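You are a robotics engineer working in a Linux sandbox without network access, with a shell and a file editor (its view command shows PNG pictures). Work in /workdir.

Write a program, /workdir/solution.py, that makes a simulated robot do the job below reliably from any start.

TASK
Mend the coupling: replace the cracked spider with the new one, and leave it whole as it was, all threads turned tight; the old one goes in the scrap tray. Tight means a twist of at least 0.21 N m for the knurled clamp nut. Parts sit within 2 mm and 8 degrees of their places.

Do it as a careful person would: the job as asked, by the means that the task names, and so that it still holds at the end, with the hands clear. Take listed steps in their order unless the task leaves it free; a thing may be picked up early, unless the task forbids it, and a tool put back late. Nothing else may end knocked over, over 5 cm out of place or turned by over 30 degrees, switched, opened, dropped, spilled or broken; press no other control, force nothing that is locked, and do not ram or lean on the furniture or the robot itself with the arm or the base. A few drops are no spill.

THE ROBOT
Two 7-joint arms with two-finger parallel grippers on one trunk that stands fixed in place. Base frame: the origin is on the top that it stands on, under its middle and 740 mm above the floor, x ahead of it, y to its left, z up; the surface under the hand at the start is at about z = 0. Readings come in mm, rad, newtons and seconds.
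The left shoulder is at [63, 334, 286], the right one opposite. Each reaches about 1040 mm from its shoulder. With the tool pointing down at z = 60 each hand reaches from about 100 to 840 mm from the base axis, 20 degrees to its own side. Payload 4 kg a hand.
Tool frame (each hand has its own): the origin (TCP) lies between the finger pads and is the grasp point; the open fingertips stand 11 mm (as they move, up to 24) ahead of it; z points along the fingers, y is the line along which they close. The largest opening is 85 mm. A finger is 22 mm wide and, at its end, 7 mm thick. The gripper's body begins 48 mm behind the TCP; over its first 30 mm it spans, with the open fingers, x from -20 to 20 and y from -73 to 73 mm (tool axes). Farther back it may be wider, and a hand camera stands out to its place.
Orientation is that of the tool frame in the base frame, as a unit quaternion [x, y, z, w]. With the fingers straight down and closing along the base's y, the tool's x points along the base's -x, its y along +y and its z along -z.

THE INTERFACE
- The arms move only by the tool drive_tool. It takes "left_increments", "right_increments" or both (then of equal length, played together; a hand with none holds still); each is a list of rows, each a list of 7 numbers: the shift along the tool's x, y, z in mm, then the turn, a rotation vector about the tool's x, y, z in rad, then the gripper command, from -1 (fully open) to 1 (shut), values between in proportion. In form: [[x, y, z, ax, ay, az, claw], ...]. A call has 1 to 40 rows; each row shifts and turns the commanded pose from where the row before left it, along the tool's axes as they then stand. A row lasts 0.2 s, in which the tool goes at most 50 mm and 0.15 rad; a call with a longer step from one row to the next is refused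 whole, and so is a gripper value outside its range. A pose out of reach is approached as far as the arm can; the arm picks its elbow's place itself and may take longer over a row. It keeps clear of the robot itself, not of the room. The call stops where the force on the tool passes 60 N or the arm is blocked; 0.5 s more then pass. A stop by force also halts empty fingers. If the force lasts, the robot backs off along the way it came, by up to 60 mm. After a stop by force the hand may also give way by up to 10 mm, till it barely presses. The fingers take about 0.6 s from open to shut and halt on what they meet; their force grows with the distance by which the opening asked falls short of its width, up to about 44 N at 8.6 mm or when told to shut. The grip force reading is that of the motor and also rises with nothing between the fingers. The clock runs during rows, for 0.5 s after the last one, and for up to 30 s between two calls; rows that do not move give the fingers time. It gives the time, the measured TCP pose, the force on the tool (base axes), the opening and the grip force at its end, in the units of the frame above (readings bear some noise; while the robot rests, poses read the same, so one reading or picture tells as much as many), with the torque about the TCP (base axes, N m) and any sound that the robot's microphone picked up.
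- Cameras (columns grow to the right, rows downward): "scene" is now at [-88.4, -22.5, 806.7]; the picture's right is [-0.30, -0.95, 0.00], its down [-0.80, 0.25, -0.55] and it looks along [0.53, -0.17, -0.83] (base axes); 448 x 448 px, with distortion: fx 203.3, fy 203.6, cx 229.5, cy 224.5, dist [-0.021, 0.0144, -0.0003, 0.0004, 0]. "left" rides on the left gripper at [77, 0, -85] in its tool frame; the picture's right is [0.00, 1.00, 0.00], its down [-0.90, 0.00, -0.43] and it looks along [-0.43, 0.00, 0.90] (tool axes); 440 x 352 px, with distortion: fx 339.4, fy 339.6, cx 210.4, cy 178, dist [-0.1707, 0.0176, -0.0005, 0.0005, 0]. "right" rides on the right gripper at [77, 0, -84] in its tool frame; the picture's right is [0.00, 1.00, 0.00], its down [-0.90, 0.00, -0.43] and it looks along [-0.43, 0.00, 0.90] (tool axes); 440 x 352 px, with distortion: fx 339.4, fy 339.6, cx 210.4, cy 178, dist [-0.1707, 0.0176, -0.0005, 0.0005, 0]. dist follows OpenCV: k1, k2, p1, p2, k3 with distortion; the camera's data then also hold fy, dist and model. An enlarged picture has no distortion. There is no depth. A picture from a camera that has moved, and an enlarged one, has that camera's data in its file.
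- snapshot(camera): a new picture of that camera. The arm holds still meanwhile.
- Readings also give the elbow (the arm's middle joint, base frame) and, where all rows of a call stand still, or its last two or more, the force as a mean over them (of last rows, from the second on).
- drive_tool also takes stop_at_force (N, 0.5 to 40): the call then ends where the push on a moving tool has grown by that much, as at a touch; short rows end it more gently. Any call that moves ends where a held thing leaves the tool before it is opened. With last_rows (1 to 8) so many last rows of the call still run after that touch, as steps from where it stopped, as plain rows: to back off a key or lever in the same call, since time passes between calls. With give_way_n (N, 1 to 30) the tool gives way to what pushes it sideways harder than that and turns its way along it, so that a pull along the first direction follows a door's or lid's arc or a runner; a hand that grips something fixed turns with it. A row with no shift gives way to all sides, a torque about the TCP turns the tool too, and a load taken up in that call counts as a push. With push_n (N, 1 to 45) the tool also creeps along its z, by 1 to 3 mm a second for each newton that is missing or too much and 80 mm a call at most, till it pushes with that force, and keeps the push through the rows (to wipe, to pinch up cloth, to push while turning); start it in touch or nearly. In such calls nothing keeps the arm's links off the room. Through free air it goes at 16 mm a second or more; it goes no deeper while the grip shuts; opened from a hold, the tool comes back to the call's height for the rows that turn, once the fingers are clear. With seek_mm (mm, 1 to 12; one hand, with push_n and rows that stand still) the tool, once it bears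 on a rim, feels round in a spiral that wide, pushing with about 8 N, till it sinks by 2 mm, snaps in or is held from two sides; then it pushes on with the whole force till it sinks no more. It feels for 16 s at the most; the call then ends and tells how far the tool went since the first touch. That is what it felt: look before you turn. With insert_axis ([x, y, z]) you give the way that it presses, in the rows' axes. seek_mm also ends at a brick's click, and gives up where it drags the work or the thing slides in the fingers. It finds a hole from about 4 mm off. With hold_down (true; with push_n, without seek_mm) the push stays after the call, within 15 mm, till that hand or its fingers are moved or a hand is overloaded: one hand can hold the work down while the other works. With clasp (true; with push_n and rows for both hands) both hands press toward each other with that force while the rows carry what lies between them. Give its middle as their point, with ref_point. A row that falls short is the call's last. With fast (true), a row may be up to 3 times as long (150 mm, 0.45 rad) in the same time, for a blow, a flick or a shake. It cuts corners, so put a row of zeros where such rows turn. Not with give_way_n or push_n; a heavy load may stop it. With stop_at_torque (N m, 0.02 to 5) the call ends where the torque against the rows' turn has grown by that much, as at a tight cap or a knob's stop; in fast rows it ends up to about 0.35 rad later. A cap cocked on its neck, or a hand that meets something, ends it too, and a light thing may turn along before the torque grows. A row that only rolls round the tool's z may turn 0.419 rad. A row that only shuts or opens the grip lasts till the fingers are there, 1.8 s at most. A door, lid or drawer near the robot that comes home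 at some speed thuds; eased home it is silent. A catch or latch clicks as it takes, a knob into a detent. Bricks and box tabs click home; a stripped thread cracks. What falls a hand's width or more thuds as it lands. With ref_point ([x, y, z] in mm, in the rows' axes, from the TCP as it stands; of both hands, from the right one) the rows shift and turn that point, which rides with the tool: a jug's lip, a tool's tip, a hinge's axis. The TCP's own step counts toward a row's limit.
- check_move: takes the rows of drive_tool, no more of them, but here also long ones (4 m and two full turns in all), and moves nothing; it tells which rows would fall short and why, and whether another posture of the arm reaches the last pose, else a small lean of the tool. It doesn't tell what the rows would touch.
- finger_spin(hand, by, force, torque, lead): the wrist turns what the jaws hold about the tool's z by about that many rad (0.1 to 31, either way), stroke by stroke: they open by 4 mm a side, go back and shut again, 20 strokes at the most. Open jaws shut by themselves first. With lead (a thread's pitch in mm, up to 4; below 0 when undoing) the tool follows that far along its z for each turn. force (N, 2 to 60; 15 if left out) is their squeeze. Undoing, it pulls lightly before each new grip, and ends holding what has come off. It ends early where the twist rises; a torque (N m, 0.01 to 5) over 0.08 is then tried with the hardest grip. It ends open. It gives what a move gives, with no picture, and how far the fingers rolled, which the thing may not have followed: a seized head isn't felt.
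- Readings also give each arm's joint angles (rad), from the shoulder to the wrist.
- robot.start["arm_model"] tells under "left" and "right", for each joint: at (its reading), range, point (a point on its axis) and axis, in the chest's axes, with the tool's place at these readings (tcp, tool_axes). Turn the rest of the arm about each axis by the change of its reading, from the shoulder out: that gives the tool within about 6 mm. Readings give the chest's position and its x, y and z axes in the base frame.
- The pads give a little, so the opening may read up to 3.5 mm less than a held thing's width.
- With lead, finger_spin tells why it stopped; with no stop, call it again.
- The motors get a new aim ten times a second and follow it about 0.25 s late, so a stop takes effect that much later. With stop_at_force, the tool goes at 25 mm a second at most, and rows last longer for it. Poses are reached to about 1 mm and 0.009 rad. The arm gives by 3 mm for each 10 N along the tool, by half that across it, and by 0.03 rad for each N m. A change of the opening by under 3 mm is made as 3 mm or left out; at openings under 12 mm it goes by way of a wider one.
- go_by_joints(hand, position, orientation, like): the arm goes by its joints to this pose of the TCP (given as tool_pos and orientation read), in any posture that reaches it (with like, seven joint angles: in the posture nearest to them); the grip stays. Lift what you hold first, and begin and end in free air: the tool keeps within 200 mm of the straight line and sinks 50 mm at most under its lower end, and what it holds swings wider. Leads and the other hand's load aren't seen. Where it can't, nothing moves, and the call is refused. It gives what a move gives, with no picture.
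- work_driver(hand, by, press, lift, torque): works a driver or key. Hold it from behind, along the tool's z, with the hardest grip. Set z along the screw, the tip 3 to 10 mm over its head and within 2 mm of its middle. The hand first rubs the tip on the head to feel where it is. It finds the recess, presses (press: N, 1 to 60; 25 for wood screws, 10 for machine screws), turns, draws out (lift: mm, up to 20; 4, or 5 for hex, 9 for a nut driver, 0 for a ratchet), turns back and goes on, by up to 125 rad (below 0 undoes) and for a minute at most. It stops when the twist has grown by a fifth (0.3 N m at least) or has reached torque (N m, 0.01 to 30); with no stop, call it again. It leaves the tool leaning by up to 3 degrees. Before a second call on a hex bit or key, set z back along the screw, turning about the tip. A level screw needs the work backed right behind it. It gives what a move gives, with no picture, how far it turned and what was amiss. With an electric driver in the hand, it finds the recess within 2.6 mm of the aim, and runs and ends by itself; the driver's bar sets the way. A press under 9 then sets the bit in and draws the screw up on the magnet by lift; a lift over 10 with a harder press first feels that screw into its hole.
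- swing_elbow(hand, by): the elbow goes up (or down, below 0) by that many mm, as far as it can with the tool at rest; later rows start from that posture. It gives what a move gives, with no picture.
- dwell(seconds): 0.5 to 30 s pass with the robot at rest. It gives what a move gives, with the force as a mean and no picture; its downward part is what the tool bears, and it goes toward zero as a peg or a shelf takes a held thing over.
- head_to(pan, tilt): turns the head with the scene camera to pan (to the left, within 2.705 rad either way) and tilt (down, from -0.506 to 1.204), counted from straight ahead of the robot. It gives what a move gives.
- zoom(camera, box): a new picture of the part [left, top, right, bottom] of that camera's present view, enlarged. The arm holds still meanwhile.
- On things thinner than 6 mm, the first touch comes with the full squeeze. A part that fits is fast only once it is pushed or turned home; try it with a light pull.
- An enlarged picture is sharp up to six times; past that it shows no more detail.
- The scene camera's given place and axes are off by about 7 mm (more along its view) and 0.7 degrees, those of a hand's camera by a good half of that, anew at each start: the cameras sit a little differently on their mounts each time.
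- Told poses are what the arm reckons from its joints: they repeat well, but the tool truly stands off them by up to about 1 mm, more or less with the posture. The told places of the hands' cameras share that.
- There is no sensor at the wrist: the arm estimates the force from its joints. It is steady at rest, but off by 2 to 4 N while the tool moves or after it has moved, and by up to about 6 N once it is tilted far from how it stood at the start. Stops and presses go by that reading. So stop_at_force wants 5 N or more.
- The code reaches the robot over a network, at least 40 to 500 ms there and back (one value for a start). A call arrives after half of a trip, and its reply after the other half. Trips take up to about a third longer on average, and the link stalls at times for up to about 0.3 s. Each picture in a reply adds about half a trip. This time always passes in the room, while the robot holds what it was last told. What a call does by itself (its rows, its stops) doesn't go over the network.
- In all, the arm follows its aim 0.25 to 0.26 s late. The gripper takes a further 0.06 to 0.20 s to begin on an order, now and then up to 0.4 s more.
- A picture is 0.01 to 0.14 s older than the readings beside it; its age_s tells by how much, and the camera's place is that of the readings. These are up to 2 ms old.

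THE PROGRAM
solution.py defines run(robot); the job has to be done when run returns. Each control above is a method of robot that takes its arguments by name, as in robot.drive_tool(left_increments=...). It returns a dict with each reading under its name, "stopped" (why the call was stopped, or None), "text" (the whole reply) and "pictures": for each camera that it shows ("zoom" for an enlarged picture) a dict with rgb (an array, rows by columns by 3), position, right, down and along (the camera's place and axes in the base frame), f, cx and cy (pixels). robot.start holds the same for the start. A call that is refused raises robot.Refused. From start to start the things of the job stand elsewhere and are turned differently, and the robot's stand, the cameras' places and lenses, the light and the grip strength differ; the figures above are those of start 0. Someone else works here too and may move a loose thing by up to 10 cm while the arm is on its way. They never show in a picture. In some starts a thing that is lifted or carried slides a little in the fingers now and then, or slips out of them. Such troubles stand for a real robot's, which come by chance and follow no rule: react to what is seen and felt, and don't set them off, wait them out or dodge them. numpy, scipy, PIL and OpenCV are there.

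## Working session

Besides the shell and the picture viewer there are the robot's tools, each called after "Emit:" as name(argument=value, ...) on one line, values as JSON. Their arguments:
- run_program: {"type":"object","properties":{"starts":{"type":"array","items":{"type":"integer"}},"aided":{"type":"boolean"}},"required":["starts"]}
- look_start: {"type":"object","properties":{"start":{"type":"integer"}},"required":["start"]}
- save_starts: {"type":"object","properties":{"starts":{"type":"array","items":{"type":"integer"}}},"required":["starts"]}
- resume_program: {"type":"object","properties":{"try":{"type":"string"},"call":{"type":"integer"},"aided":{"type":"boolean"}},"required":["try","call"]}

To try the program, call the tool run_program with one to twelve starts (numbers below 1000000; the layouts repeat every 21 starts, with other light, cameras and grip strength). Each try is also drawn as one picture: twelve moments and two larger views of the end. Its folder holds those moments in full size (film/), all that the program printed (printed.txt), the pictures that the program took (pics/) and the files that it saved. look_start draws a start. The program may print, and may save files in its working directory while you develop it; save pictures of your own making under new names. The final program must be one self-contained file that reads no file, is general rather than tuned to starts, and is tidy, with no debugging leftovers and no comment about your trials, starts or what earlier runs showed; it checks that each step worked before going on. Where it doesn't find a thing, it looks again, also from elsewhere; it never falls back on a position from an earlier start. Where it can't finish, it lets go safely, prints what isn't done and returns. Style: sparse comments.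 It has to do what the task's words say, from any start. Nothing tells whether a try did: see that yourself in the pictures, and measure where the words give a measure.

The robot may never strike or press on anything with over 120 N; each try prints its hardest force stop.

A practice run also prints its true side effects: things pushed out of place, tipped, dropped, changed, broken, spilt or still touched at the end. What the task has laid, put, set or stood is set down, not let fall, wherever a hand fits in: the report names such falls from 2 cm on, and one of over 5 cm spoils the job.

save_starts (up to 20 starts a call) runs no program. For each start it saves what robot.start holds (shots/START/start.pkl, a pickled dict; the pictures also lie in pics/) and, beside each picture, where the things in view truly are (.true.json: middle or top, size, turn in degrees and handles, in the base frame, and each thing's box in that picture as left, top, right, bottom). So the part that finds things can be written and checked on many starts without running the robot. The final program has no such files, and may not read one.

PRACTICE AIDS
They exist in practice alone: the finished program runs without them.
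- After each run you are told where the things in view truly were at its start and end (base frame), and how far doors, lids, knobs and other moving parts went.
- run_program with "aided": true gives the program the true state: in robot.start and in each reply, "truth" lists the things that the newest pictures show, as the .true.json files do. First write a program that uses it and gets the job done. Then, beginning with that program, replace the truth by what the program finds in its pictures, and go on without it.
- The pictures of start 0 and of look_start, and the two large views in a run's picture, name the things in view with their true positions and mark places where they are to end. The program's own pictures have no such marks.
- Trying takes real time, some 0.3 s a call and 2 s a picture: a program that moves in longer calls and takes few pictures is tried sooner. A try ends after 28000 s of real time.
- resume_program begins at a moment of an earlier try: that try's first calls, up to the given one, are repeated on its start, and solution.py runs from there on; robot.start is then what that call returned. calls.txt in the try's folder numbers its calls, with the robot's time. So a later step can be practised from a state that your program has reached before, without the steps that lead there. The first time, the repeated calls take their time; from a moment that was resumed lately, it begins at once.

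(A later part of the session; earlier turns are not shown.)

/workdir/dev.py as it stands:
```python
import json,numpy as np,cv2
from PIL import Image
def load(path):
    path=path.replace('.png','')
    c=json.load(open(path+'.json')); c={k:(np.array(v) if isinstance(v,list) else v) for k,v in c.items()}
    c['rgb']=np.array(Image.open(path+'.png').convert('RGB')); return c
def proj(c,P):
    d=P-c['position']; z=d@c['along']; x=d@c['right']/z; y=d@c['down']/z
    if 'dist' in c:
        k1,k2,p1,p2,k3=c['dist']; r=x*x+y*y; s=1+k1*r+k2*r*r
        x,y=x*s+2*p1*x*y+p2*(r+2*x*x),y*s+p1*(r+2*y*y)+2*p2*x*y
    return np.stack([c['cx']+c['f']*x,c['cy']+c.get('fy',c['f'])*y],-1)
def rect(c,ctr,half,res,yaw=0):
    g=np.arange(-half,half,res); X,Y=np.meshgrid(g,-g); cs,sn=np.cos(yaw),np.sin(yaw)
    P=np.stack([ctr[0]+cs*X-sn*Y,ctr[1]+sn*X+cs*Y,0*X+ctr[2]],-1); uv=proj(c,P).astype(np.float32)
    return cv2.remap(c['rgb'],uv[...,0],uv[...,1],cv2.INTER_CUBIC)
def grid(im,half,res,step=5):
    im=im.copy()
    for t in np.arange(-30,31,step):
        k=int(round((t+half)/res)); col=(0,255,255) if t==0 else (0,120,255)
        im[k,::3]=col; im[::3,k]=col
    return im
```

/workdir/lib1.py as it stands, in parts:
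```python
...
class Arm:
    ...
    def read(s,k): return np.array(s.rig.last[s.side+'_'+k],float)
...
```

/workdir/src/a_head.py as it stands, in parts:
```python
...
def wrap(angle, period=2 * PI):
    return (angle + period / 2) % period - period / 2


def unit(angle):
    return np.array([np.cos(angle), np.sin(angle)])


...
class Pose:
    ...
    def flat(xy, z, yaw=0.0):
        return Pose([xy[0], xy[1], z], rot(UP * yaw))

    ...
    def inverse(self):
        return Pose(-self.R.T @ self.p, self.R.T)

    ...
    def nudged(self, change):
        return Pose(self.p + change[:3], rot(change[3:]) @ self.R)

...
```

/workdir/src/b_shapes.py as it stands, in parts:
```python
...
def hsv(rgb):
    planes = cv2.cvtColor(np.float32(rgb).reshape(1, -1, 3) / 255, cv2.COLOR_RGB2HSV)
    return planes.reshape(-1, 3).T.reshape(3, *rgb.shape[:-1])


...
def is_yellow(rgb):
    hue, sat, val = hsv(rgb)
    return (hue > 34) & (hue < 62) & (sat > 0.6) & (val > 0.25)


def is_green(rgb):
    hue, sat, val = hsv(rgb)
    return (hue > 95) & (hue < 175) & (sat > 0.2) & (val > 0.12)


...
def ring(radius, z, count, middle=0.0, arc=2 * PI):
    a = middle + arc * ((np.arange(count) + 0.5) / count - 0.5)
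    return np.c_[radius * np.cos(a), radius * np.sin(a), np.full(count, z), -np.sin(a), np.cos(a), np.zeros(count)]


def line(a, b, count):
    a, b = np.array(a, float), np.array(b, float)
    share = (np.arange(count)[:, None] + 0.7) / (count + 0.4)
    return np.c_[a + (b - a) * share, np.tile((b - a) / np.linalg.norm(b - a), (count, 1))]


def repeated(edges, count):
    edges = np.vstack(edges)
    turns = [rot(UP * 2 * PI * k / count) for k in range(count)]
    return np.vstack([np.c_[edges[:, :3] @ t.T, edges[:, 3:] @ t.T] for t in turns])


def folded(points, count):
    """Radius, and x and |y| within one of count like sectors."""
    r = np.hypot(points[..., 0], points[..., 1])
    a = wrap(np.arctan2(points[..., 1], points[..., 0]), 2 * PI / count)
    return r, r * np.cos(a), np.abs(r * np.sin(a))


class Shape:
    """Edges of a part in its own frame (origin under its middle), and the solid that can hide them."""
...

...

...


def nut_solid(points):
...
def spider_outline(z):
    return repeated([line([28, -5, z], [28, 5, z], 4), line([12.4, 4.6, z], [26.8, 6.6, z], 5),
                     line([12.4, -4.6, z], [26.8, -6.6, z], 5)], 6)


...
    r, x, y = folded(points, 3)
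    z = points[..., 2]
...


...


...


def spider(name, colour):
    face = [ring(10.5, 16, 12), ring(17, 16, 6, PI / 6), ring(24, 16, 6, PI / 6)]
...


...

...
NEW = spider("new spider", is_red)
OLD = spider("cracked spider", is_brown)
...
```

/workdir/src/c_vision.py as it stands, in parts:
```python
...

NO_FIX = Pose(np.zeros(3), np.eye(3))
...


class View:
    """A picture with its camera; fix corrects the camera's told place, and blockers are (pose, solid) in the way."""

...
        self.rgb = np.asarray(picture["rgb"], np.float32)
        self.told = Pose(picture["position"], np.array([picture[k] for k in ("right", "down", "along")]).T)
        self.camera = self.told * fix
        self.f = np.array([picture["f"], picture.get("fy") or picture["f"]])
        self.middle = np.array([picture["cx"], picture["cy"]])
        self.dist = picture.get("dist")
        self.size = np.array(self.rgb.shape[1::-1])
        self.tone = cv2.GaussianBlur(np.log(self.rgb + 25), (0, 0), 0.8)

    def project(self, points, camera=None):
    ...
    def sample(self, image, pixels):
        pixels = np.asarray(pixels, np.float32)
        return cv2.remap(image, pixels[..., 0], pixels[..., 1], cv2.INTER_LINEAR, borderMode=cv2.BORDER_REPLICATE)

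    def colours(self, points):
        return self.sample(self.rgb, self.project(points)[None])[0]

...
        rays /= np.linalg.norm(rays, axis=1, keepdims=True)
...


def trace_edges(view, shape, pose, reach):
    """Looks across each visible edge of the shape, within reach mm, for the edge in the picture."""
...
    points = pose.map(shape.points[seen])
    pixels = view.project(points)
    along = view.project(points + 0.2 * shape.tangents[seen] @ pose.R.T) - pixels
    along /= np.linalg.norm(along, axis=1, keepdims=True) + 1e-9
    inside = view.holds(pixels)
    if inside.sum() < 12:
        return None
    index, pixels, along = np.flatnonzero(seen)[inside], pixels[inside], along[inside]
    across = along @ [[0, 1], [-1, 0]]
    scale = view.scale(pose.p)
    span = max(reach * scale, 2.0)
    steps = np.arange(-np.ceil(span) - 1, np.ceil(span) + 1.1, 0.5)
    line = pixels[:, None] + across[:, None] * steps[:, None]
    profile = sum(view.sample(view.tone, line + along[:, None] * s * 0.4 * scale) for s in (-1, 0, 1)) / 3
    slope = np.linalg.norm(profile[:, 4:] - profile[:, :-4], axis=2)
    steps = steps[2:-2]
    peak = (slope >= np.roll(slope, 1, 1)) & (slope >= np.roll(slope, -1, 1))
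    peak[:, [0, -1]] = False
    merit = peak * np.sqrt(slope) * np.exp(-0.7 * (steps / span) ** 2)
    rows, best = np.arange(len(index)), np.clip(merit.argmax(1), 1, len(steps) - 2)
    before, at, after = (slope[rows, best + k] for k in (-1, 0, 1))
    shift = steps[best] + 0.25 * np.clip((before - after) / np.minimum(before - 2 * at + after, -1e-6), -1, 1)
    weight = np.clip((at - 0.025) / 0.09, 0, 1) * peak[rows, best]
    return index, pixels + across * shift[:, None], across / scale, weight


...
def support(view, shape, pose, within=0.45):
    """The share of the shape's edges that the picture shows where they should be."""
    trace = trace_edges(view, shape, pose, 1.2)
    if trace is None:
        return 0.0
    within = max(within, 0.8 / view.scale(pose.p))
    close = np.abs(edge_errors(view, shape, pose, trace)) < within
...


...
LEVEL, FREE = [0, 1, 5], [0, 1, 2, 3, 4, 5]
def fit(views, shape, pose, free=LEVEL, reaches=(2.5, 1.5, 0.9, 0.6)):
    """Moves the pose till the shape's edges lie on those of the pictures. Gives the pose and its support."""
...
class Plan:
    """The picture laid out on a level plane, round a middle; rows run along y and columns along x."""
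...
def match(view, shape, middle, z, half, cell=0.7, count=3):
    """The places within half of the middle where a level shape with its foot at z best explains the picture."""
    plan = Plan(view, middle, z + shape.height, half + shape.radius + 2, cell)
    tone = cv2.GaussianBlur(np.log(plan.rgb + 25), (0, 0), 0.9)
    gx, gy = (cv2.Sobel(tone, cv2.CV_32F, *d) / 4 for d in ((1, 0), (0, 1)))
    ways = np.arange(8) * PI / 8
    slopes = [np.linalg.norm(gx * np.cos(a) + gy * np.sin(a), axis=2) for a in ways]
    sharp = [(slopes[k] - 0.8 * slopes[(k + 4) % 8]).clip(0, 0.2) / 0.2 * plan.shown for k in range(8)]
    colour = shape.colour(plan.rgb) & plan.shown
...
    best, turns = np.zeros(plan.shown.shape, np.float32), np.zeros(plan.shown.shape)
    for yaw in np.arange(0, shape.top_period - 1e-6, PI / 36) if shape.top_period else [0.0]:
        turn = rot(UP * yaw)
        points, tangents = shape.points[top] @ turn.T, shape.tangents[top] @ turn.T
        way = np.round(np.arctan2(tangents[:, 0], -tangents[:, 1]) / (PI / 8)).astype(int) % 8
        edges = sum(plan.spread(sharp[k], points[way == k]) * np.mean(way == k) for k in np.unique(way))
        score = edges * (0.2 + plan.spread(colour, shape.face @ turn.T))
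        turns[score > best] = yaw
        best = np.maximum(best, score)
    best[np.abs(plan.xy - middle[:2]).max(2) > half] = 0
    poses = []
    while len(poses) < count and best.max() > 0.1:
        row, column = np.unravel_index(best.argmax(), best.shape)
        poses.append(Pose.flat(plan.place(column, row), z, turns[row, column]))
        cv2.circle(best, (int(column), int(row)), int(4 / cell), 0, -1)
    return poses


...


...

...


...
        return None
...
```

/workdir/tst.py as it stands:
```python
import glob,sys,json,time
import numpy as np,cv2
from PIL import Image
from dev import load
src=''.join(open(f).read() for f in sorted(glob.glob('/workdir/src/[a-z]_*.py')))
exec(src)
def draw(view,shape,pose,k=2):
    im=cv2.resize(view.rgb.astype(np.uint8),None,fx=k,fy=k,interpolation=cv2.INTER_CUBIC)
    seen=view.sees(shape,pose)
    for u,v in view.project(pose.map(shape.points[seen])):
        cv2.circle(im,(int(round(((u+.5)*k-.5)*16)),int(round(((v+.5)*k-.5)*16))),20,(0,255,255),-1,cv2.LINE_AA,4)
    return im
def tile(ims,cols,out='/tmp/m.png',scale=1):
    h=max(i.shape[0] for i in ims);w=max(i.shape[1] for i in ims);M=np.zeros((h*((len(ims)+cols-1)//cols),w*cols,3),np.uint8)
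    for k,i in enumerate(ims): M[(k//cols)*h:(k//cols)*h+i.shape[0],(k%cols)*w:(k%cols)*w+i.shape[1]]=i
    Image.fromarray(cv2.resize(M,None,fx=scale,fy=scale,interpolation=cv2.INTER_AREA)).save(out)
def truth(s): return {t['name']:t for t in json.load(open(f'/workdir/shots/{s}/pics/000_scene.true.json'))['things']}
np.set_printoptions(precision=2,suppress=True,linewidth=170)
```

```bash
cd /workdir; python3 - <<'E'
s=open('src/b_shapes.py').read()
s=s[:s.index('def spider(name')]
s=s.replace('''    def visible(self, eye):
        rays = eye - self.points
        rays /= np.linalg.norm(rays, axis=1, keepdims=True)
        return ~self.solid(self.points[:, None] + rays[:, None] * np.geomspace(1.2, 90, 26)[:, None]).any(1)
''','''
class Part(Shape):
    """A shape that is handled: its width in the jaws, and how high over its foot the pads bear and the tips end."""

    def __init__(self, *shape, width, waist, tips, seat, **periods):
        super().__init__(*shape, **periods)
        self.width, self.waist, self.tips, self.seat = width, waist, tips, seat
''')
s+='''def lower_solid(points):
    r, x, y = folded(points, 3)
    z = points[..., 2]
    jaws = (z < JAW_TOP - 0.1) & (r < 26.8) & (x > 15.7) & (y < 2 + (x - 15.5) * 0.39)
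    return (z > 46) & (jaws | (z < 53.4) & (r < 26.8) | (z < 90) & (r < 6.3) | (z < 102) & (r < 4))


def finger_reach(width):
    """How far the fingertips stand ahead of the TCP at an opening."""
    return np.sqrt(57.5 ** 2 - (width / 2 - 5.5) ** 2) - 33.3


def finger_solid(width):
    def solid(points):
        up, out = points[..., 2] + finger_reach(width), np.abs(points[..., 1]) - width / 2
        wide = np.abs(points[..., 0]) < 12 + 8 * (up > 32)
        return (up > -1) & (out > -0.8) & (out < 9 + 0.8 * np.maximum(up - 12, 0)) & wide
    return solid


def spider(name, colour):
    face = [ring(10.5, 16, 12), ring(17, 16, 6, PI / 6), ring(24, 16, 6, PI / 6)]
    return Part(name, [spider_outline(16), ring(8, 16, 24), spider_outline(0)], spider_solid, face, colour,
                period=PI / 3, top_period=PI / 3, width=55.5, waist=9.5, tips=2.5, seat=54.0)


PITCH, PLATE_TOP, JAW_TOP, STUD_TOP = 1.25, 17.2, 67.0, 103.0
NUT_FREE = 99.5
SCREW_AT = PI / 2
SPIDER_AT = PI / 6

NUT = Part("nut", [ring(15.7, 17, 60), ring(4.3, 17, 30)], nut_solid, [ring(7, 17, 12), ring(12, 17, 20)], is_brass,
           width=31.2, waist=10.0, tips=2.5, seat=92.0)
HUB = Part("hub", [ring(20.9, 34.4, 60), ring(6.6, 34.8, 36), ring(26.9, 22.2, 60),
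                   repeated([line([26.3, y, 0], [26.3, y, 13], 7) for y in (-6.1, 6.1)] + [ring(27, 0, 6, 0, 0.42)], 3)],
           hub_solid, [ring(10, 35, 12), ring(17, 35, 20)], is_steel,
           period=2 * PI / 3, width=42.0, waist=30.0, tips=24.5, seat=57.0)
NEW = spider("new spider", is_red)
OLD = spider("cracked spider", is_brown)
JAW = [line([15.5, s * 2.1, JAW_TOP], [25.7, s * 6.2, JAW_TOP], 7) for s in (-1, 1)] + [
    line([15.5, -2.1, JAW_TOP], [15.5, 2.1, JAW_TOP], 3), ring(26.5, JAW_TOP, 7, 0, 0.42)]
LOWER = Shape("lower hub", [repeated(JAW, 3), ring(26.9, 53.4, 60), ring(3, STUD_TOP, 24)], lower_solid,
              [repeated([line([18, 0, JAW_TOP], [25, 0, JAW_TOP], 3)], 3)], is_steel, period=2 * PI / 3)
PLATE = Shape("stand", [repeated([line([75, -52, PLATE_TOP], [75, 52, PLATE_TOP], 26),
                                  line([-72, 55, PLATE_TOP], [72, 55, PLATE_TOP], 36)], 2)],
              lambda p: (np.hypot(p[..., 0], p[..., 1]) < 28) & (p[..., 2] > 44) & (p[..., 2] < 100),
              [repeated([line([65, -45, PLATE_TOP], [65, 45, PLATE_TOP], 8)], 2)], is_green, period=PI, top_period=PI)
'''
open('src/b_shapes.py','w').write(s)

s=open('src/c_vision.py').read()
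s=s.replace('''    def __init__(self, picture, fix=NO_FIX):
''','''    def __init__(self, picture, fix=NO_FIX, blockers=()):
        self.blockers = list(blockers)
''').replace('''fix corrects the camera's told place."""''','''fix corrects the camera's told place, and blockers are (pose, solid) in the way."""''')
s=s.replace('''    def colours(self, points):
        return self.sample(self.rgb, self.project(points)[None])[0]
''','''    def colours(self, points):
        return self.sample(self.rgb, self.project(points)[None])[0]

    def sees(self, shape, pose):
        """Which edge points of a shape nothing hides."""
        points = pose.map(shape.points)
        rays = self.camera.p - points
        rays /= np.linalg.norm(rays, axis=1, keepdims=True)
        on_way = points[:, None] + rays[:, None] * RAY_STEPS[:, None]
        hidden = np.zeros(len(points), bool)
        for place, solid in [(pose, shape.solid)] + self.blockers:
            hidden |= solid(place.inverse().map(on_way)).any(1)
        return ~hidden
''')
s=s.replace("NO_FIX = Pose(np.zeros(3), np.eye(3))\n","NO_FIX = Pose(np.zeros(3), np.eye(3))\nRAY_STEPS = np.r_[np.geomspace(1.2, 25, 16), np.arange(31, 160, 7)]\n")
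s=s.replace("seen = shape.visible(pose.inverse().map(view.camera.p))","seen = view.sees(shape, pose)")
s=s.replace('''    total = shape.visible(pose.inverse().map(view.camera.p)).sum()
    return float((close * trace[3]).sum() / total)''','''    return float((close * trace[3]).sum() / max(len(close), 0.35 * len(shape.points)))''')
s=s.replace("top = shape.points[:, 2] > shape.height - 1.2","top = np.abs(shape.points[:, 2] - shape.height) < 1.2")
s+='''
def coloured(view, shape, pose):
    return float(shape.colour(view.colours(pose.map(shape.face))).mean())


def locate(view, shape, middle, half, heights):
    """The best pose for a loose part near the middle, level or leaning, and how sure it is (0 to 1)."""
    def rated(start, free, reaches):
        pose, score = fit([view], shape, start, free, reaches)
        return pose, score * min(1.0, 0.2 + coloured(view, shape, pose))

    cell = max(0.7, half / 120)
    starts = [pose for z in heights for pose in match(view, shape, middle, z, half, cell)]
    if shape is HUB:
        starts = [Pose.flat(pose.p, pose.p[2], yaw) for pose in starts for yaw in np.arange(6) * PI / 9]
    tried = sorted((rated(pose, LEVEL, (2.5, 1.5, 0.8)) for pose in starts), key=lambda t: -t[1])
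    if not tried:
        return None, 0.0
    pose, score = tried[0]
    if score < 0.8:
        leans = [np.zeros(2)] + [0.35 * unit(a) for a in np.arange(6) * PI / 3]
        free = [rated(start.nudged(np.r_[0, 0, 0, lean, 0]), FREE, (4, 3, 2.2, 1.5, 0.9, 0.6))
                for start, _ in tried[:3] for lean in leans]
        other, better = max(free, key=lambda t: t[1])
        if better > score + 0.08:
            return other, better
    return pose, score


def screw_bearing(view, hub):
    """The bearing of the hub's set screw if the picture shows it, else None."""
    bearings = np.arctan2(*(view.camera.p - hub.p)[1::-1]) + np.radians(np.arange(-70, 70.1, 0.5))
    band = np.mean([view.colours(hub.p + np.c_[21.1 * unit(bearings).T, np.full(len(bearings), z)]).mean(1)
                    for z in (26.5, 27.5, 28.5)], 0)
    band = np.log(band + 10).astype(np.float32)[None]
    dip = (cv2.morphologyEx(band, cv2.MORPH_CLOSE, np.ones((1, 45))) - band)[0]
    at = np.convolve(dip, np.ones(20), "same").argmax()
    if not 24 <= at < len(bearings) - 24 or dip[at - 8:at + 9].mean() < 0.22:
        return None
    near = slice(at - 22, at + 23)
    dark = np.clip(dip[near] / dip[at - 8:at + 9].mean() - 0.25, 0, 0.5)
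    return float(np.average(bearings[near], weights=dark))


def blobs(plan, mask, least, most):
    """Patches of a mask with an area between least and most (mm2), as (outline in mm, area, cells)."""
    count, labels = cv2.connectedComponents(np.uint8(mask & plan.shown))
    found = []
    for label in range(1, count):
        cells = labels == label
        area = cells.sum() * plan.cell ** 2
        if least < area < most:
            found.append((np.float32(plan.xy[cells]), area, cells))
    return sorted(found, key=lambda blob: -blob[1])


def table_colour(rgb):
    pixels = rgb.reshape(-1, 3)
    _, sat, val = hsv(pixels)
    grey = pixels[(sat < 0.3) & (val > 0.17) & (val < 0.75)]
    return np.median(grey, 0) if len(grey) > 50 else np.full(3, 110.0)


def unlike_table(rgb, table):
    """How far the hue is from the table's, and how much brighter (both as logarithms)."""
    ratio = np.log((rgb + 12) / (table + 12))
    return np.ptp(ratio, axis=-1), ratio.mean(-1)


class Overview:
    """The work top as the head camera shows it."""

    MIDDLE, HALF = np.array([320.0, -90.0]), np.array([300.0, 510.0])

    def __init__(self, view):
        self.plan = plan = Plan(view, self.MIDDLE, 10.0, self.HALF, 3.0)
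        self.view = view
        x, y = plan.xy[..., 0], plan.xy[..., 1]
        self.table = table_colour(plan.rgb[plan.shown & (x < 440) & (np.abs(y) < 290)])
        tint, bright = unlike_table(plan.rgb, self.table)
        self.paper = (bright > 0.38) & (tint < 0.3) & plan.shown
        sheet = cv2.morphologyEx(np.uint8(self.paper & (x > 380) & (np.abs(y) < 300)), cv2.MORPH_OPEN, np.ones((4, 4)))
        self.back = float(np.percentile(x[sheet > 0], 2)) if sheet.sum() > 200 else 520.0
        grey = np.float32(bright)
        rough = cv2.morphologyEx(grey, cv2.MORPH_GRADIENT, np.ones((3, 3))) > 0.2
        free = (tint < 0.14) & (np.abs(bright) < 0.45) & ~rough & plan.shown & (x < self.back)
        free = cv2.morphologyEx(np.uint8(free), cv2.MORPH_CLOSE, np.ones((2, 2)))
        self.room = cv2.distanceTransform(np.pad(free, 1), cv2.DIST_L2, 5)[1:-1, 1:-1] * plan.cell
        hue, sat, _ = hsv(plan.rgb)
        self.posts = self.places((hue > 195) & (hue < 235) & (sat > 0.4), 6000, 30000)

    def places(self, mask, least, most):
        """Middles of such patches, but not of those that are printed on paper."""
        found = []
        for outline, _, cells in blobs(self.plan, mask, least, most):
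            rim = (cv2.dilate(np.uint8(cells), np.ones((9, 9))) > 0) & ~cells
            middle = np.array(cv2.minAreaRect(outline)[0])
            if middle[0] < self.back + 10 and (self.paper[rim].mean() < 0.3 or middle[0] < self.back - 40):
                found.append(middle)
        return found

    def stands(self):
        return self.places(is_green(self.plan.rgb), 5000, 24000)

    def trays(self):
        return self.places(is_yellow(self.plan.rgb), 5000, 26000)

    def guesses(self, part):
        if part is HUB:
            return self.places(self.paper, 700, 4500)
        mask = part.colour(self.plan.rgb)
        if part is OLD:
            mask &= hsv(self.plan.rgb)[1] > 0.5
        return self.places(mask, 150, 1800 if part is NUT else 4200)

'''
open('src/c_vision.py','w').write(s)
s=open('tst.py').read().replace("shape.visible(pose.inverse().map(view.camera.p))","view.sees(shape,pose)");open('tst.py','w').write(s)
E
cat > /tmp/t4.py <<'E'
import sys; sys.path.insert(0,'/workdir')
from tst import *
import pickle
ims=[]
items=[(s,f'/workdir/shots/{s}/pics/000_scene') for s in range(20)]+[(s,sorted(glob.glob(f'/workdir/runs/008_start{s}/pics/*_zoom.png'))[0]) for s in (15,18,5,14,11,9)]
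for s,f in items:
    o=Overview(View(load(f)));T=truth(s)
    e=lambda L,n:' '.join(str(np.round(p-T[n]['centre'][:2]).astype(int)) for p in L)
    print(s,'st',e(o.stands(),'coupling stand'),'tr',e(o.trays(),'scrap tray'),'sp',e(o.guesses(NEW),'new spider'),'post',e(o.posts,'limiter stand'),'back',o.back-min(T['coupling leaflet']['centre'][0],T['limiter leaflet']['centre'][0])+96)
    im=o.plan.rgb.astype(np.uint8).copy(); im[o.room>50,2]=220; im[o.room==0,0]//=2; ims.append(im.transpose(1,0,2)[::-1,::-1])
tile(ims[:5]+ims[8:12]+ims[-6:-3],4,scale=1.1)
cal=pickle.load(open('/tmp/cal.pkl','rb'))
for s in (15,18,5,14,11,9):
    z=sorted(glob.glob(f'/workdir/runs/008_start{s}/pics/*_zoom.png'));fix=Pose(*cal[s][:2]);c=cal[s][2]
    b=[screw_bearing(View(load(f),fix),Pose.flat(c,57)) for f in z[1:6]]
    print(s,[None if x is None else round(float(wrap(np.degrees(x)-truth(s)['upper coupling hub']['yaw'],360)),1) for x in b])
E
python3 /tmp/t4.py
```

```text
0 st [ 5 -5] tr [ 6 -6] sp [ 7 -8] post [ 3 -6] back 2.0
1 st [-5  8] tr [-2  0] sp [-1  2] post [-3 12] back 2.0
2 st [-8  9] tr [-7  8] sp [-2 10] post [-7  6] back -8.0
3 st [13 -1] tr [18 -8] sp [14 -5] post [14  1] back 14.0
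4 st [13 10] tr [16  5] sp [24  6] post [15 12] back 17.0
5 st [17 -1] tr [ 21 -10] sp [12 -8] post [12  4] back 17.0
6 st [7 6] tr [16 -2] sp [9 6] post [9 9] back 11.0
7 st [-7 -8] tr [ -3 -14] sp [ -2 -18] post [-12  -8] back -13.0
8 st [10 -6] tr [ 17 -14] sp [12 -5] post [11 -4] back 19.0
9 st [-7  4] tr [-3  4] sp [-10   6] post [-12   5] back -10.0
10 st [-4  5] tr [-5  3] sp [2 0] post [-6  6] back -4.0
11 st [4 3] tr [9 2] sp [ 8 -2] post [4 4] back 7.0
12 st [2 9] tr [4 6] sp [5 6] post [ 3 10] back 2.0
13 st [7 5] tr [9 5] sp [17  6] post [10  6] back 8.0
14 st [18  1] tr [26 -4] sp [20  2] post [22  4] back 25.0
15 st [-4 -8] tr [  2 -10] sp [ -4 -10] post [-6 -9] back -7.0
16 st [2 8] tr [3 4] sp [2 0] post [ 3 12] back 5.0
17 st [10 -2] tr [14 -5] sp [17 -2] post [10 -2] back 10.0
18 st [8 3] tr [12  4] sp [ 8 -2] post [8 4] back 11.0
19 st [13  6] tr [16 -2] sp [14  6] post [15  9] back 17.0
15 st [-6 -8] tr [ 0 -8] sp [ -3 -10] post [-8 -8] back -10.0
18 st [8 2] tr [10  2] sp [ 9 -1] post [8 4] back 11.0
5 st [15 -1] tr [21 -8] sp [ 12 -11] post [12  3] back 17.0
14 st [17  1] tr [24 -6] sp [18  2] post [20  4] back 25.0
11 st [3 2] tr [7 2] sp [ 8 -2] post [  4 -14] back 4.0
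9 st [-8  3] tr [-5  2] sp [-12   4] post [-10   3] back -13.0
15 [None, None, 88.9, None, 89.1]
18 [None, 90.7, None, None, None]
5 [None, 89.8, None, None, None]
14 [None, None, 89.2, 88.6, 89.4]
11 [None, 90.6, 88.7, None, 89.6]
9 [None, 90.0, 89.3, None, 89.0]
```

View /tmp/m.png

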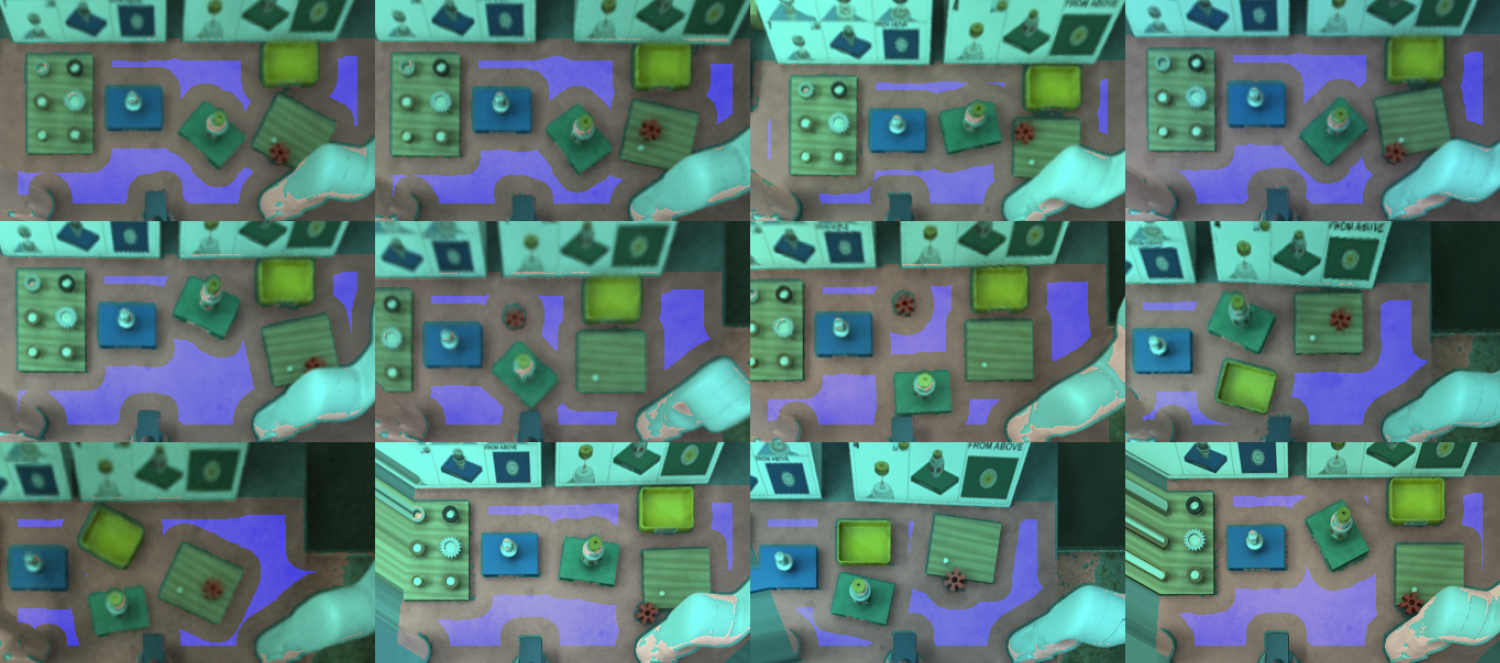

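```bash
cd /workdir && ls && cat src/a_head.py && cat src/b_shapes.py
```

```text
dev.py
lib0.py
lib1.py
mont.py
pics
runs
shots
solution.py
src
start0
tst.py
"""Replace the cracked spider of a jaw coupling. Lengths in mm, angles in rad."""
import cv2
import numpy as np
from scipy.optimize import least_squares
from scipy.spatial.transform import Rotation

PI = np.pi
UP = np.array([0.0, 0.0, 1.0])


class Trouble(Exception):
    """A step did not work."""


def wrap(angle, period=2 * PI):
    return (angle + period / 2) % period - period / 2


def unit(angle):
    return np.array([np.cos(angle), np.sin(angle)])


def apart(a, b):
    return float(np.hypot(a[0] - b[0], a[1] - b[1]))


def rot(vector):
    return Rotation.from_rotvec(vector).as_matrix()


class Pose:
    def __init__(self, p, R):
        self.p, self.R = np.array(p, float), np.array(R, float)

    @staticmethod
    def flat(xy, z, yaw=0.0):
        return Pose([xy[0], xy[1], z], rot(UP * yaw))

    def __mul__(self, other):
        return Pose(self.p + self.R @ other.p, self.R @ other.R)

    def inverse(self):
        return Pose(-self.R.T @ self.p, self.R.T)

    def map(self, points):
        return points @ self.R.T + self.p

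    def nudged(self, change):
        return Pose(self.p + change[:3], rot(change[3:]) @ self.R)

    @property
    def yaw(self):
        return np.arctan2(self.R[1, 0] - self.R[0, 1], self.R[0, 0] + self.R[1, 1])

    @property
    def tilt(self):
        return np.arccos(np.clip(self.R[2, 2], -1, 1))


# ---------------------------------------------------------------- the parts


def hsv(rgb):
    planes = cv2.cvtColor(np.float32(rgb).reshape(1, -1, 3) / 255, cv2.COLOR_RGB2HSV)
    return planes.reshape(-1, 3).T.reshape(3, *rgb.shape[:-1])


def is_red(rgb):
    hue, sat, val = hsv(rgb)
    return ((hue < 14) | (hue > 345)) & (sat > 0.3) & (val > 0.15)


def is_brown(rgb):
    hue, sat, val = hsv(rgb)
    return (hue > 14) & (hue < 39) & (sat > 0.33) & (val > 0.1)


def is_brass(rgb):
    hue, sat, val = hsv(rgb)
    return (hue > 32) & (hue < 68) & (sat > 0.5) & (val > 0.2) | (val > 0.96)


def is_yellow(rgb):
    hue, sat, val = hsv(rgb)
    return (hue > 34) & (hue < 62) & (sat > 0.6) & (val > 0.25)


def is_green(rgb):
    hue, sat, val = hsv(rgb)
    return (hue > 95) & (hue < 175) & (sat > 0.2) & (val > 0.12)


def is_steel(rgb):
    _, sat, val = hsv(rgb)
    return (sat < 0.3) & (val > 0.3)


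def ring(radius, z, count, middle=0.0, arc=2 * PI):
    a = middle + arc * ((np.arange(count) + 0.5) / count - 0.5)
    return np.c_[radius * np.cos(a), radius * np.sin(a), np.full(count, z), -np.sin(a), np.cos(a), np.zeros(count)]


def line(a, b, count):
    a, b = np.array(a, float), np.array(b, float)
    share = (np.arange(count)[:, None] + 0.7) / (count + 0.4)
    return np.c_[a + (b - a) * share, np.tile((b - a) / np.linalg.norm(b - a), (count, 1))]


def repeated(edges, count):
    edges = np.vstack(edges)
    turns = [rot(UP * 2 * PI * k / count) for k in range(count)]
    return np.vstack([np.c_[edges[:, :3] @ t.T, edges[:, 3:] @ t.T] for t in turns])


def folded(points, count):
    """Radius, and x and |y| within one of count like sectors."""
    r = np.hypot(points[..., 0], points[..., 1])
    a = wrap(np.arctan2(points[..., 1], points[..., 0]), 2 * PI / count)
    return r, r * np.cos(a), np.abs(r * np.sin(a))


class Shape:
    """Edges of a part in its own frame (origin under its middle), and the solid that can hide them."""

    def __init__(self, name, edges, solid, face, colour, period=0.0, top_period=0.0):
        edges = np.vstack(edges)
        self.name, self.solid, self.colour = name, solid, colour
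        self.period, self.top_period = period, top_period
        self.points, self.tangents, self.face = edges[:, :3], edges[:, 3:], np.vstack(face)[:, :3]
        self.height = self.face[:, 2].max()
        self.radius = np.hypot(*self.points[:, :2].T).max()


class Part(Shape):
    """A shape that is handled: its width in the jaws, and how high over its foot the pads bear and the tips end."""

    def __init__(self, *shape, width, waist, tips, seat, **periods):
        super().__init__(*shape, **periods)
        self.width, self.waist, self.tips, self.seat = width, waist, tips, seat


def nut_solid(points):
    return (np.hypot(points[..., 0], points[..., 1]) < 15.6) & (np.abs(points[..., 2] - 8.5) < 8.4)


def hub_solid(points):
    r, x, y = folded(points, 3)
    z = points[..., 2]
    jaws = (z > 0) & (z < 14) & (r < 26.8) & (x > 16) & (y < 6)
    return jaws | (z > 13.4) & (z < 22.2) & (r < 26.8) | (z > 13.4) & (z < 34.3) & (r < 20.8)


def spider_solid(points):
    r, x, y = folded(points, 6)
    body = (r < 12.8) | (x < 27.8) & (y < 4.5 + (x - 12) * 0.14)
    return body & (r > 8.1) & (np.abs(points[..., 2] - 8) < 7.9)


def spider_outline(z):
    return repeated([line([28, -5, z], [28, 5, z], 4), line([12.4, 4.6, z], [26.8, 6.6, z], 5),
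                     line([12.4, -4.6, z], [26.8, -6.6, z], 5)], 6)


def lower_solid(points):
    r, x, y = folded(points, 3)
    z = points[..., 2]
    jaws = (z < JAW_TOP - 0.1) & (r < 26.8) & (x > 15.7) & (y < 2 + (x - 15.5) * 0.39)
    return (z > 46) & (jaws | (z < 53.4) & (r < 26.8) | (z < 90) & (r < 6.3) | (z < 102) & (r < 4))


def finger_reach(width):
    """How far the fingertips stand ahead of the TCP at an opening."""
    return np.sqrt(57.5 ** 2 - (width / 2 - 5.5) ** 2) - 33.3


def finger_solid(width):
    def solid(points):
        up, out = points[..., 2] + finger_reach(width), np.abs(points[..., 1]) - width / 2
        wide = np.abs(points[..., 0]) < 12 + 8 * (up > 32)
        return (up > -1) & (out > -0.8) & (out < 9 + 0.8 * np.maximum(up - 12, 0)) & wide
    return solid


def spider(name, colour):
    face = [ring(10.5, 16, 12), ring(17, 16, 6, PI / 6), ring(24, 16, 6, PI / 6)]
    return Part(name, [spider_outline(16), ring(8, 16, 24), spider_outline(0)], spider_solid, face, colour,
                period=PI / 3, top_period=PI / 3, width=55.5, waist=9.5, tips=2.5, seat=54.0)


PITCH, PLATE_TOP, JAW_TOP, STUD_TOP = 1.25, 17.2, 67.0, 103.0
NUT_FREE = 99.5
SCREW_AT = PI / 2
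SPIDER_AT = PI / 6

NUT = Part("nut", [ring(15.7, 17, 60), ring(4.3, 17, 30)], nut_solid, [ring(7, 17, 12), ring(12, 17, 20)], is_brass,
           width=31.2, waist=10.0, tips=2.5, seat=92.0)
HUB = Part("hub", [ring(20.9, 34.4, 60), ring(6.6, 34.8, 36), ring(26.9, 22.2, 60),
                   repeated([line([26.3, y, 0], [26.3, y, 13], 7) for y in (-6.1, 6.1)] + [ring(27, 0, 6, 0, 0.42)], 3)],
           hub_solid, [ring(10, 35, 12), ring(17, 35, 20)], is_steel,
           period=2 * PI / 3, width=42.0, waist=30.0, tips=24.5, seat=57.0)
NEW = spider("new spider", is_red)
OLD = spider("cracked spider", is_brown)
JAW = [line([15.5, s * 2.1, JAW_TOP], [25.7, s * 6.2, JAW_TOP], 7) for s in (-1, 1)] + [
    line([15.5, -2.1, JAW_TOP], [15.5, 2.1, JAW_TOP], 3), ring(26.5, JAW_TOP, 7, 0, 0.42)]
LOWER = Shape("lower hub", [repeated(JAW, 3), ring(26.9, 53.4, 60), ring(3, STUD_TOP, 24)], lower_solid,
              [repeated([line([18, 0, JAW_TOP], [25, 0, JAW_TOP], 3)], 3)], is_steel, period=2 * PI / 3)
PLATE = Shape("stand", [repeated([line([75, -52, PLATE_TOP], [75, 52, PLATE_TOP], 26),
                                  line([-72, 55, PLATE_TOP], [72, 55, PLATE_TOP], 36)], 2)],
              lambda p: (np.hypot(p[..., 0], p[..., 1]) < 28) & (p[..., 2] > 44) & (p[..., 2] < 100),
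              [repeated([line([65, -45, PLATE_TOP], [65, 45, PLATE_TOP], 8)], 2)], is_green, period=PI, top_period=PI)
```

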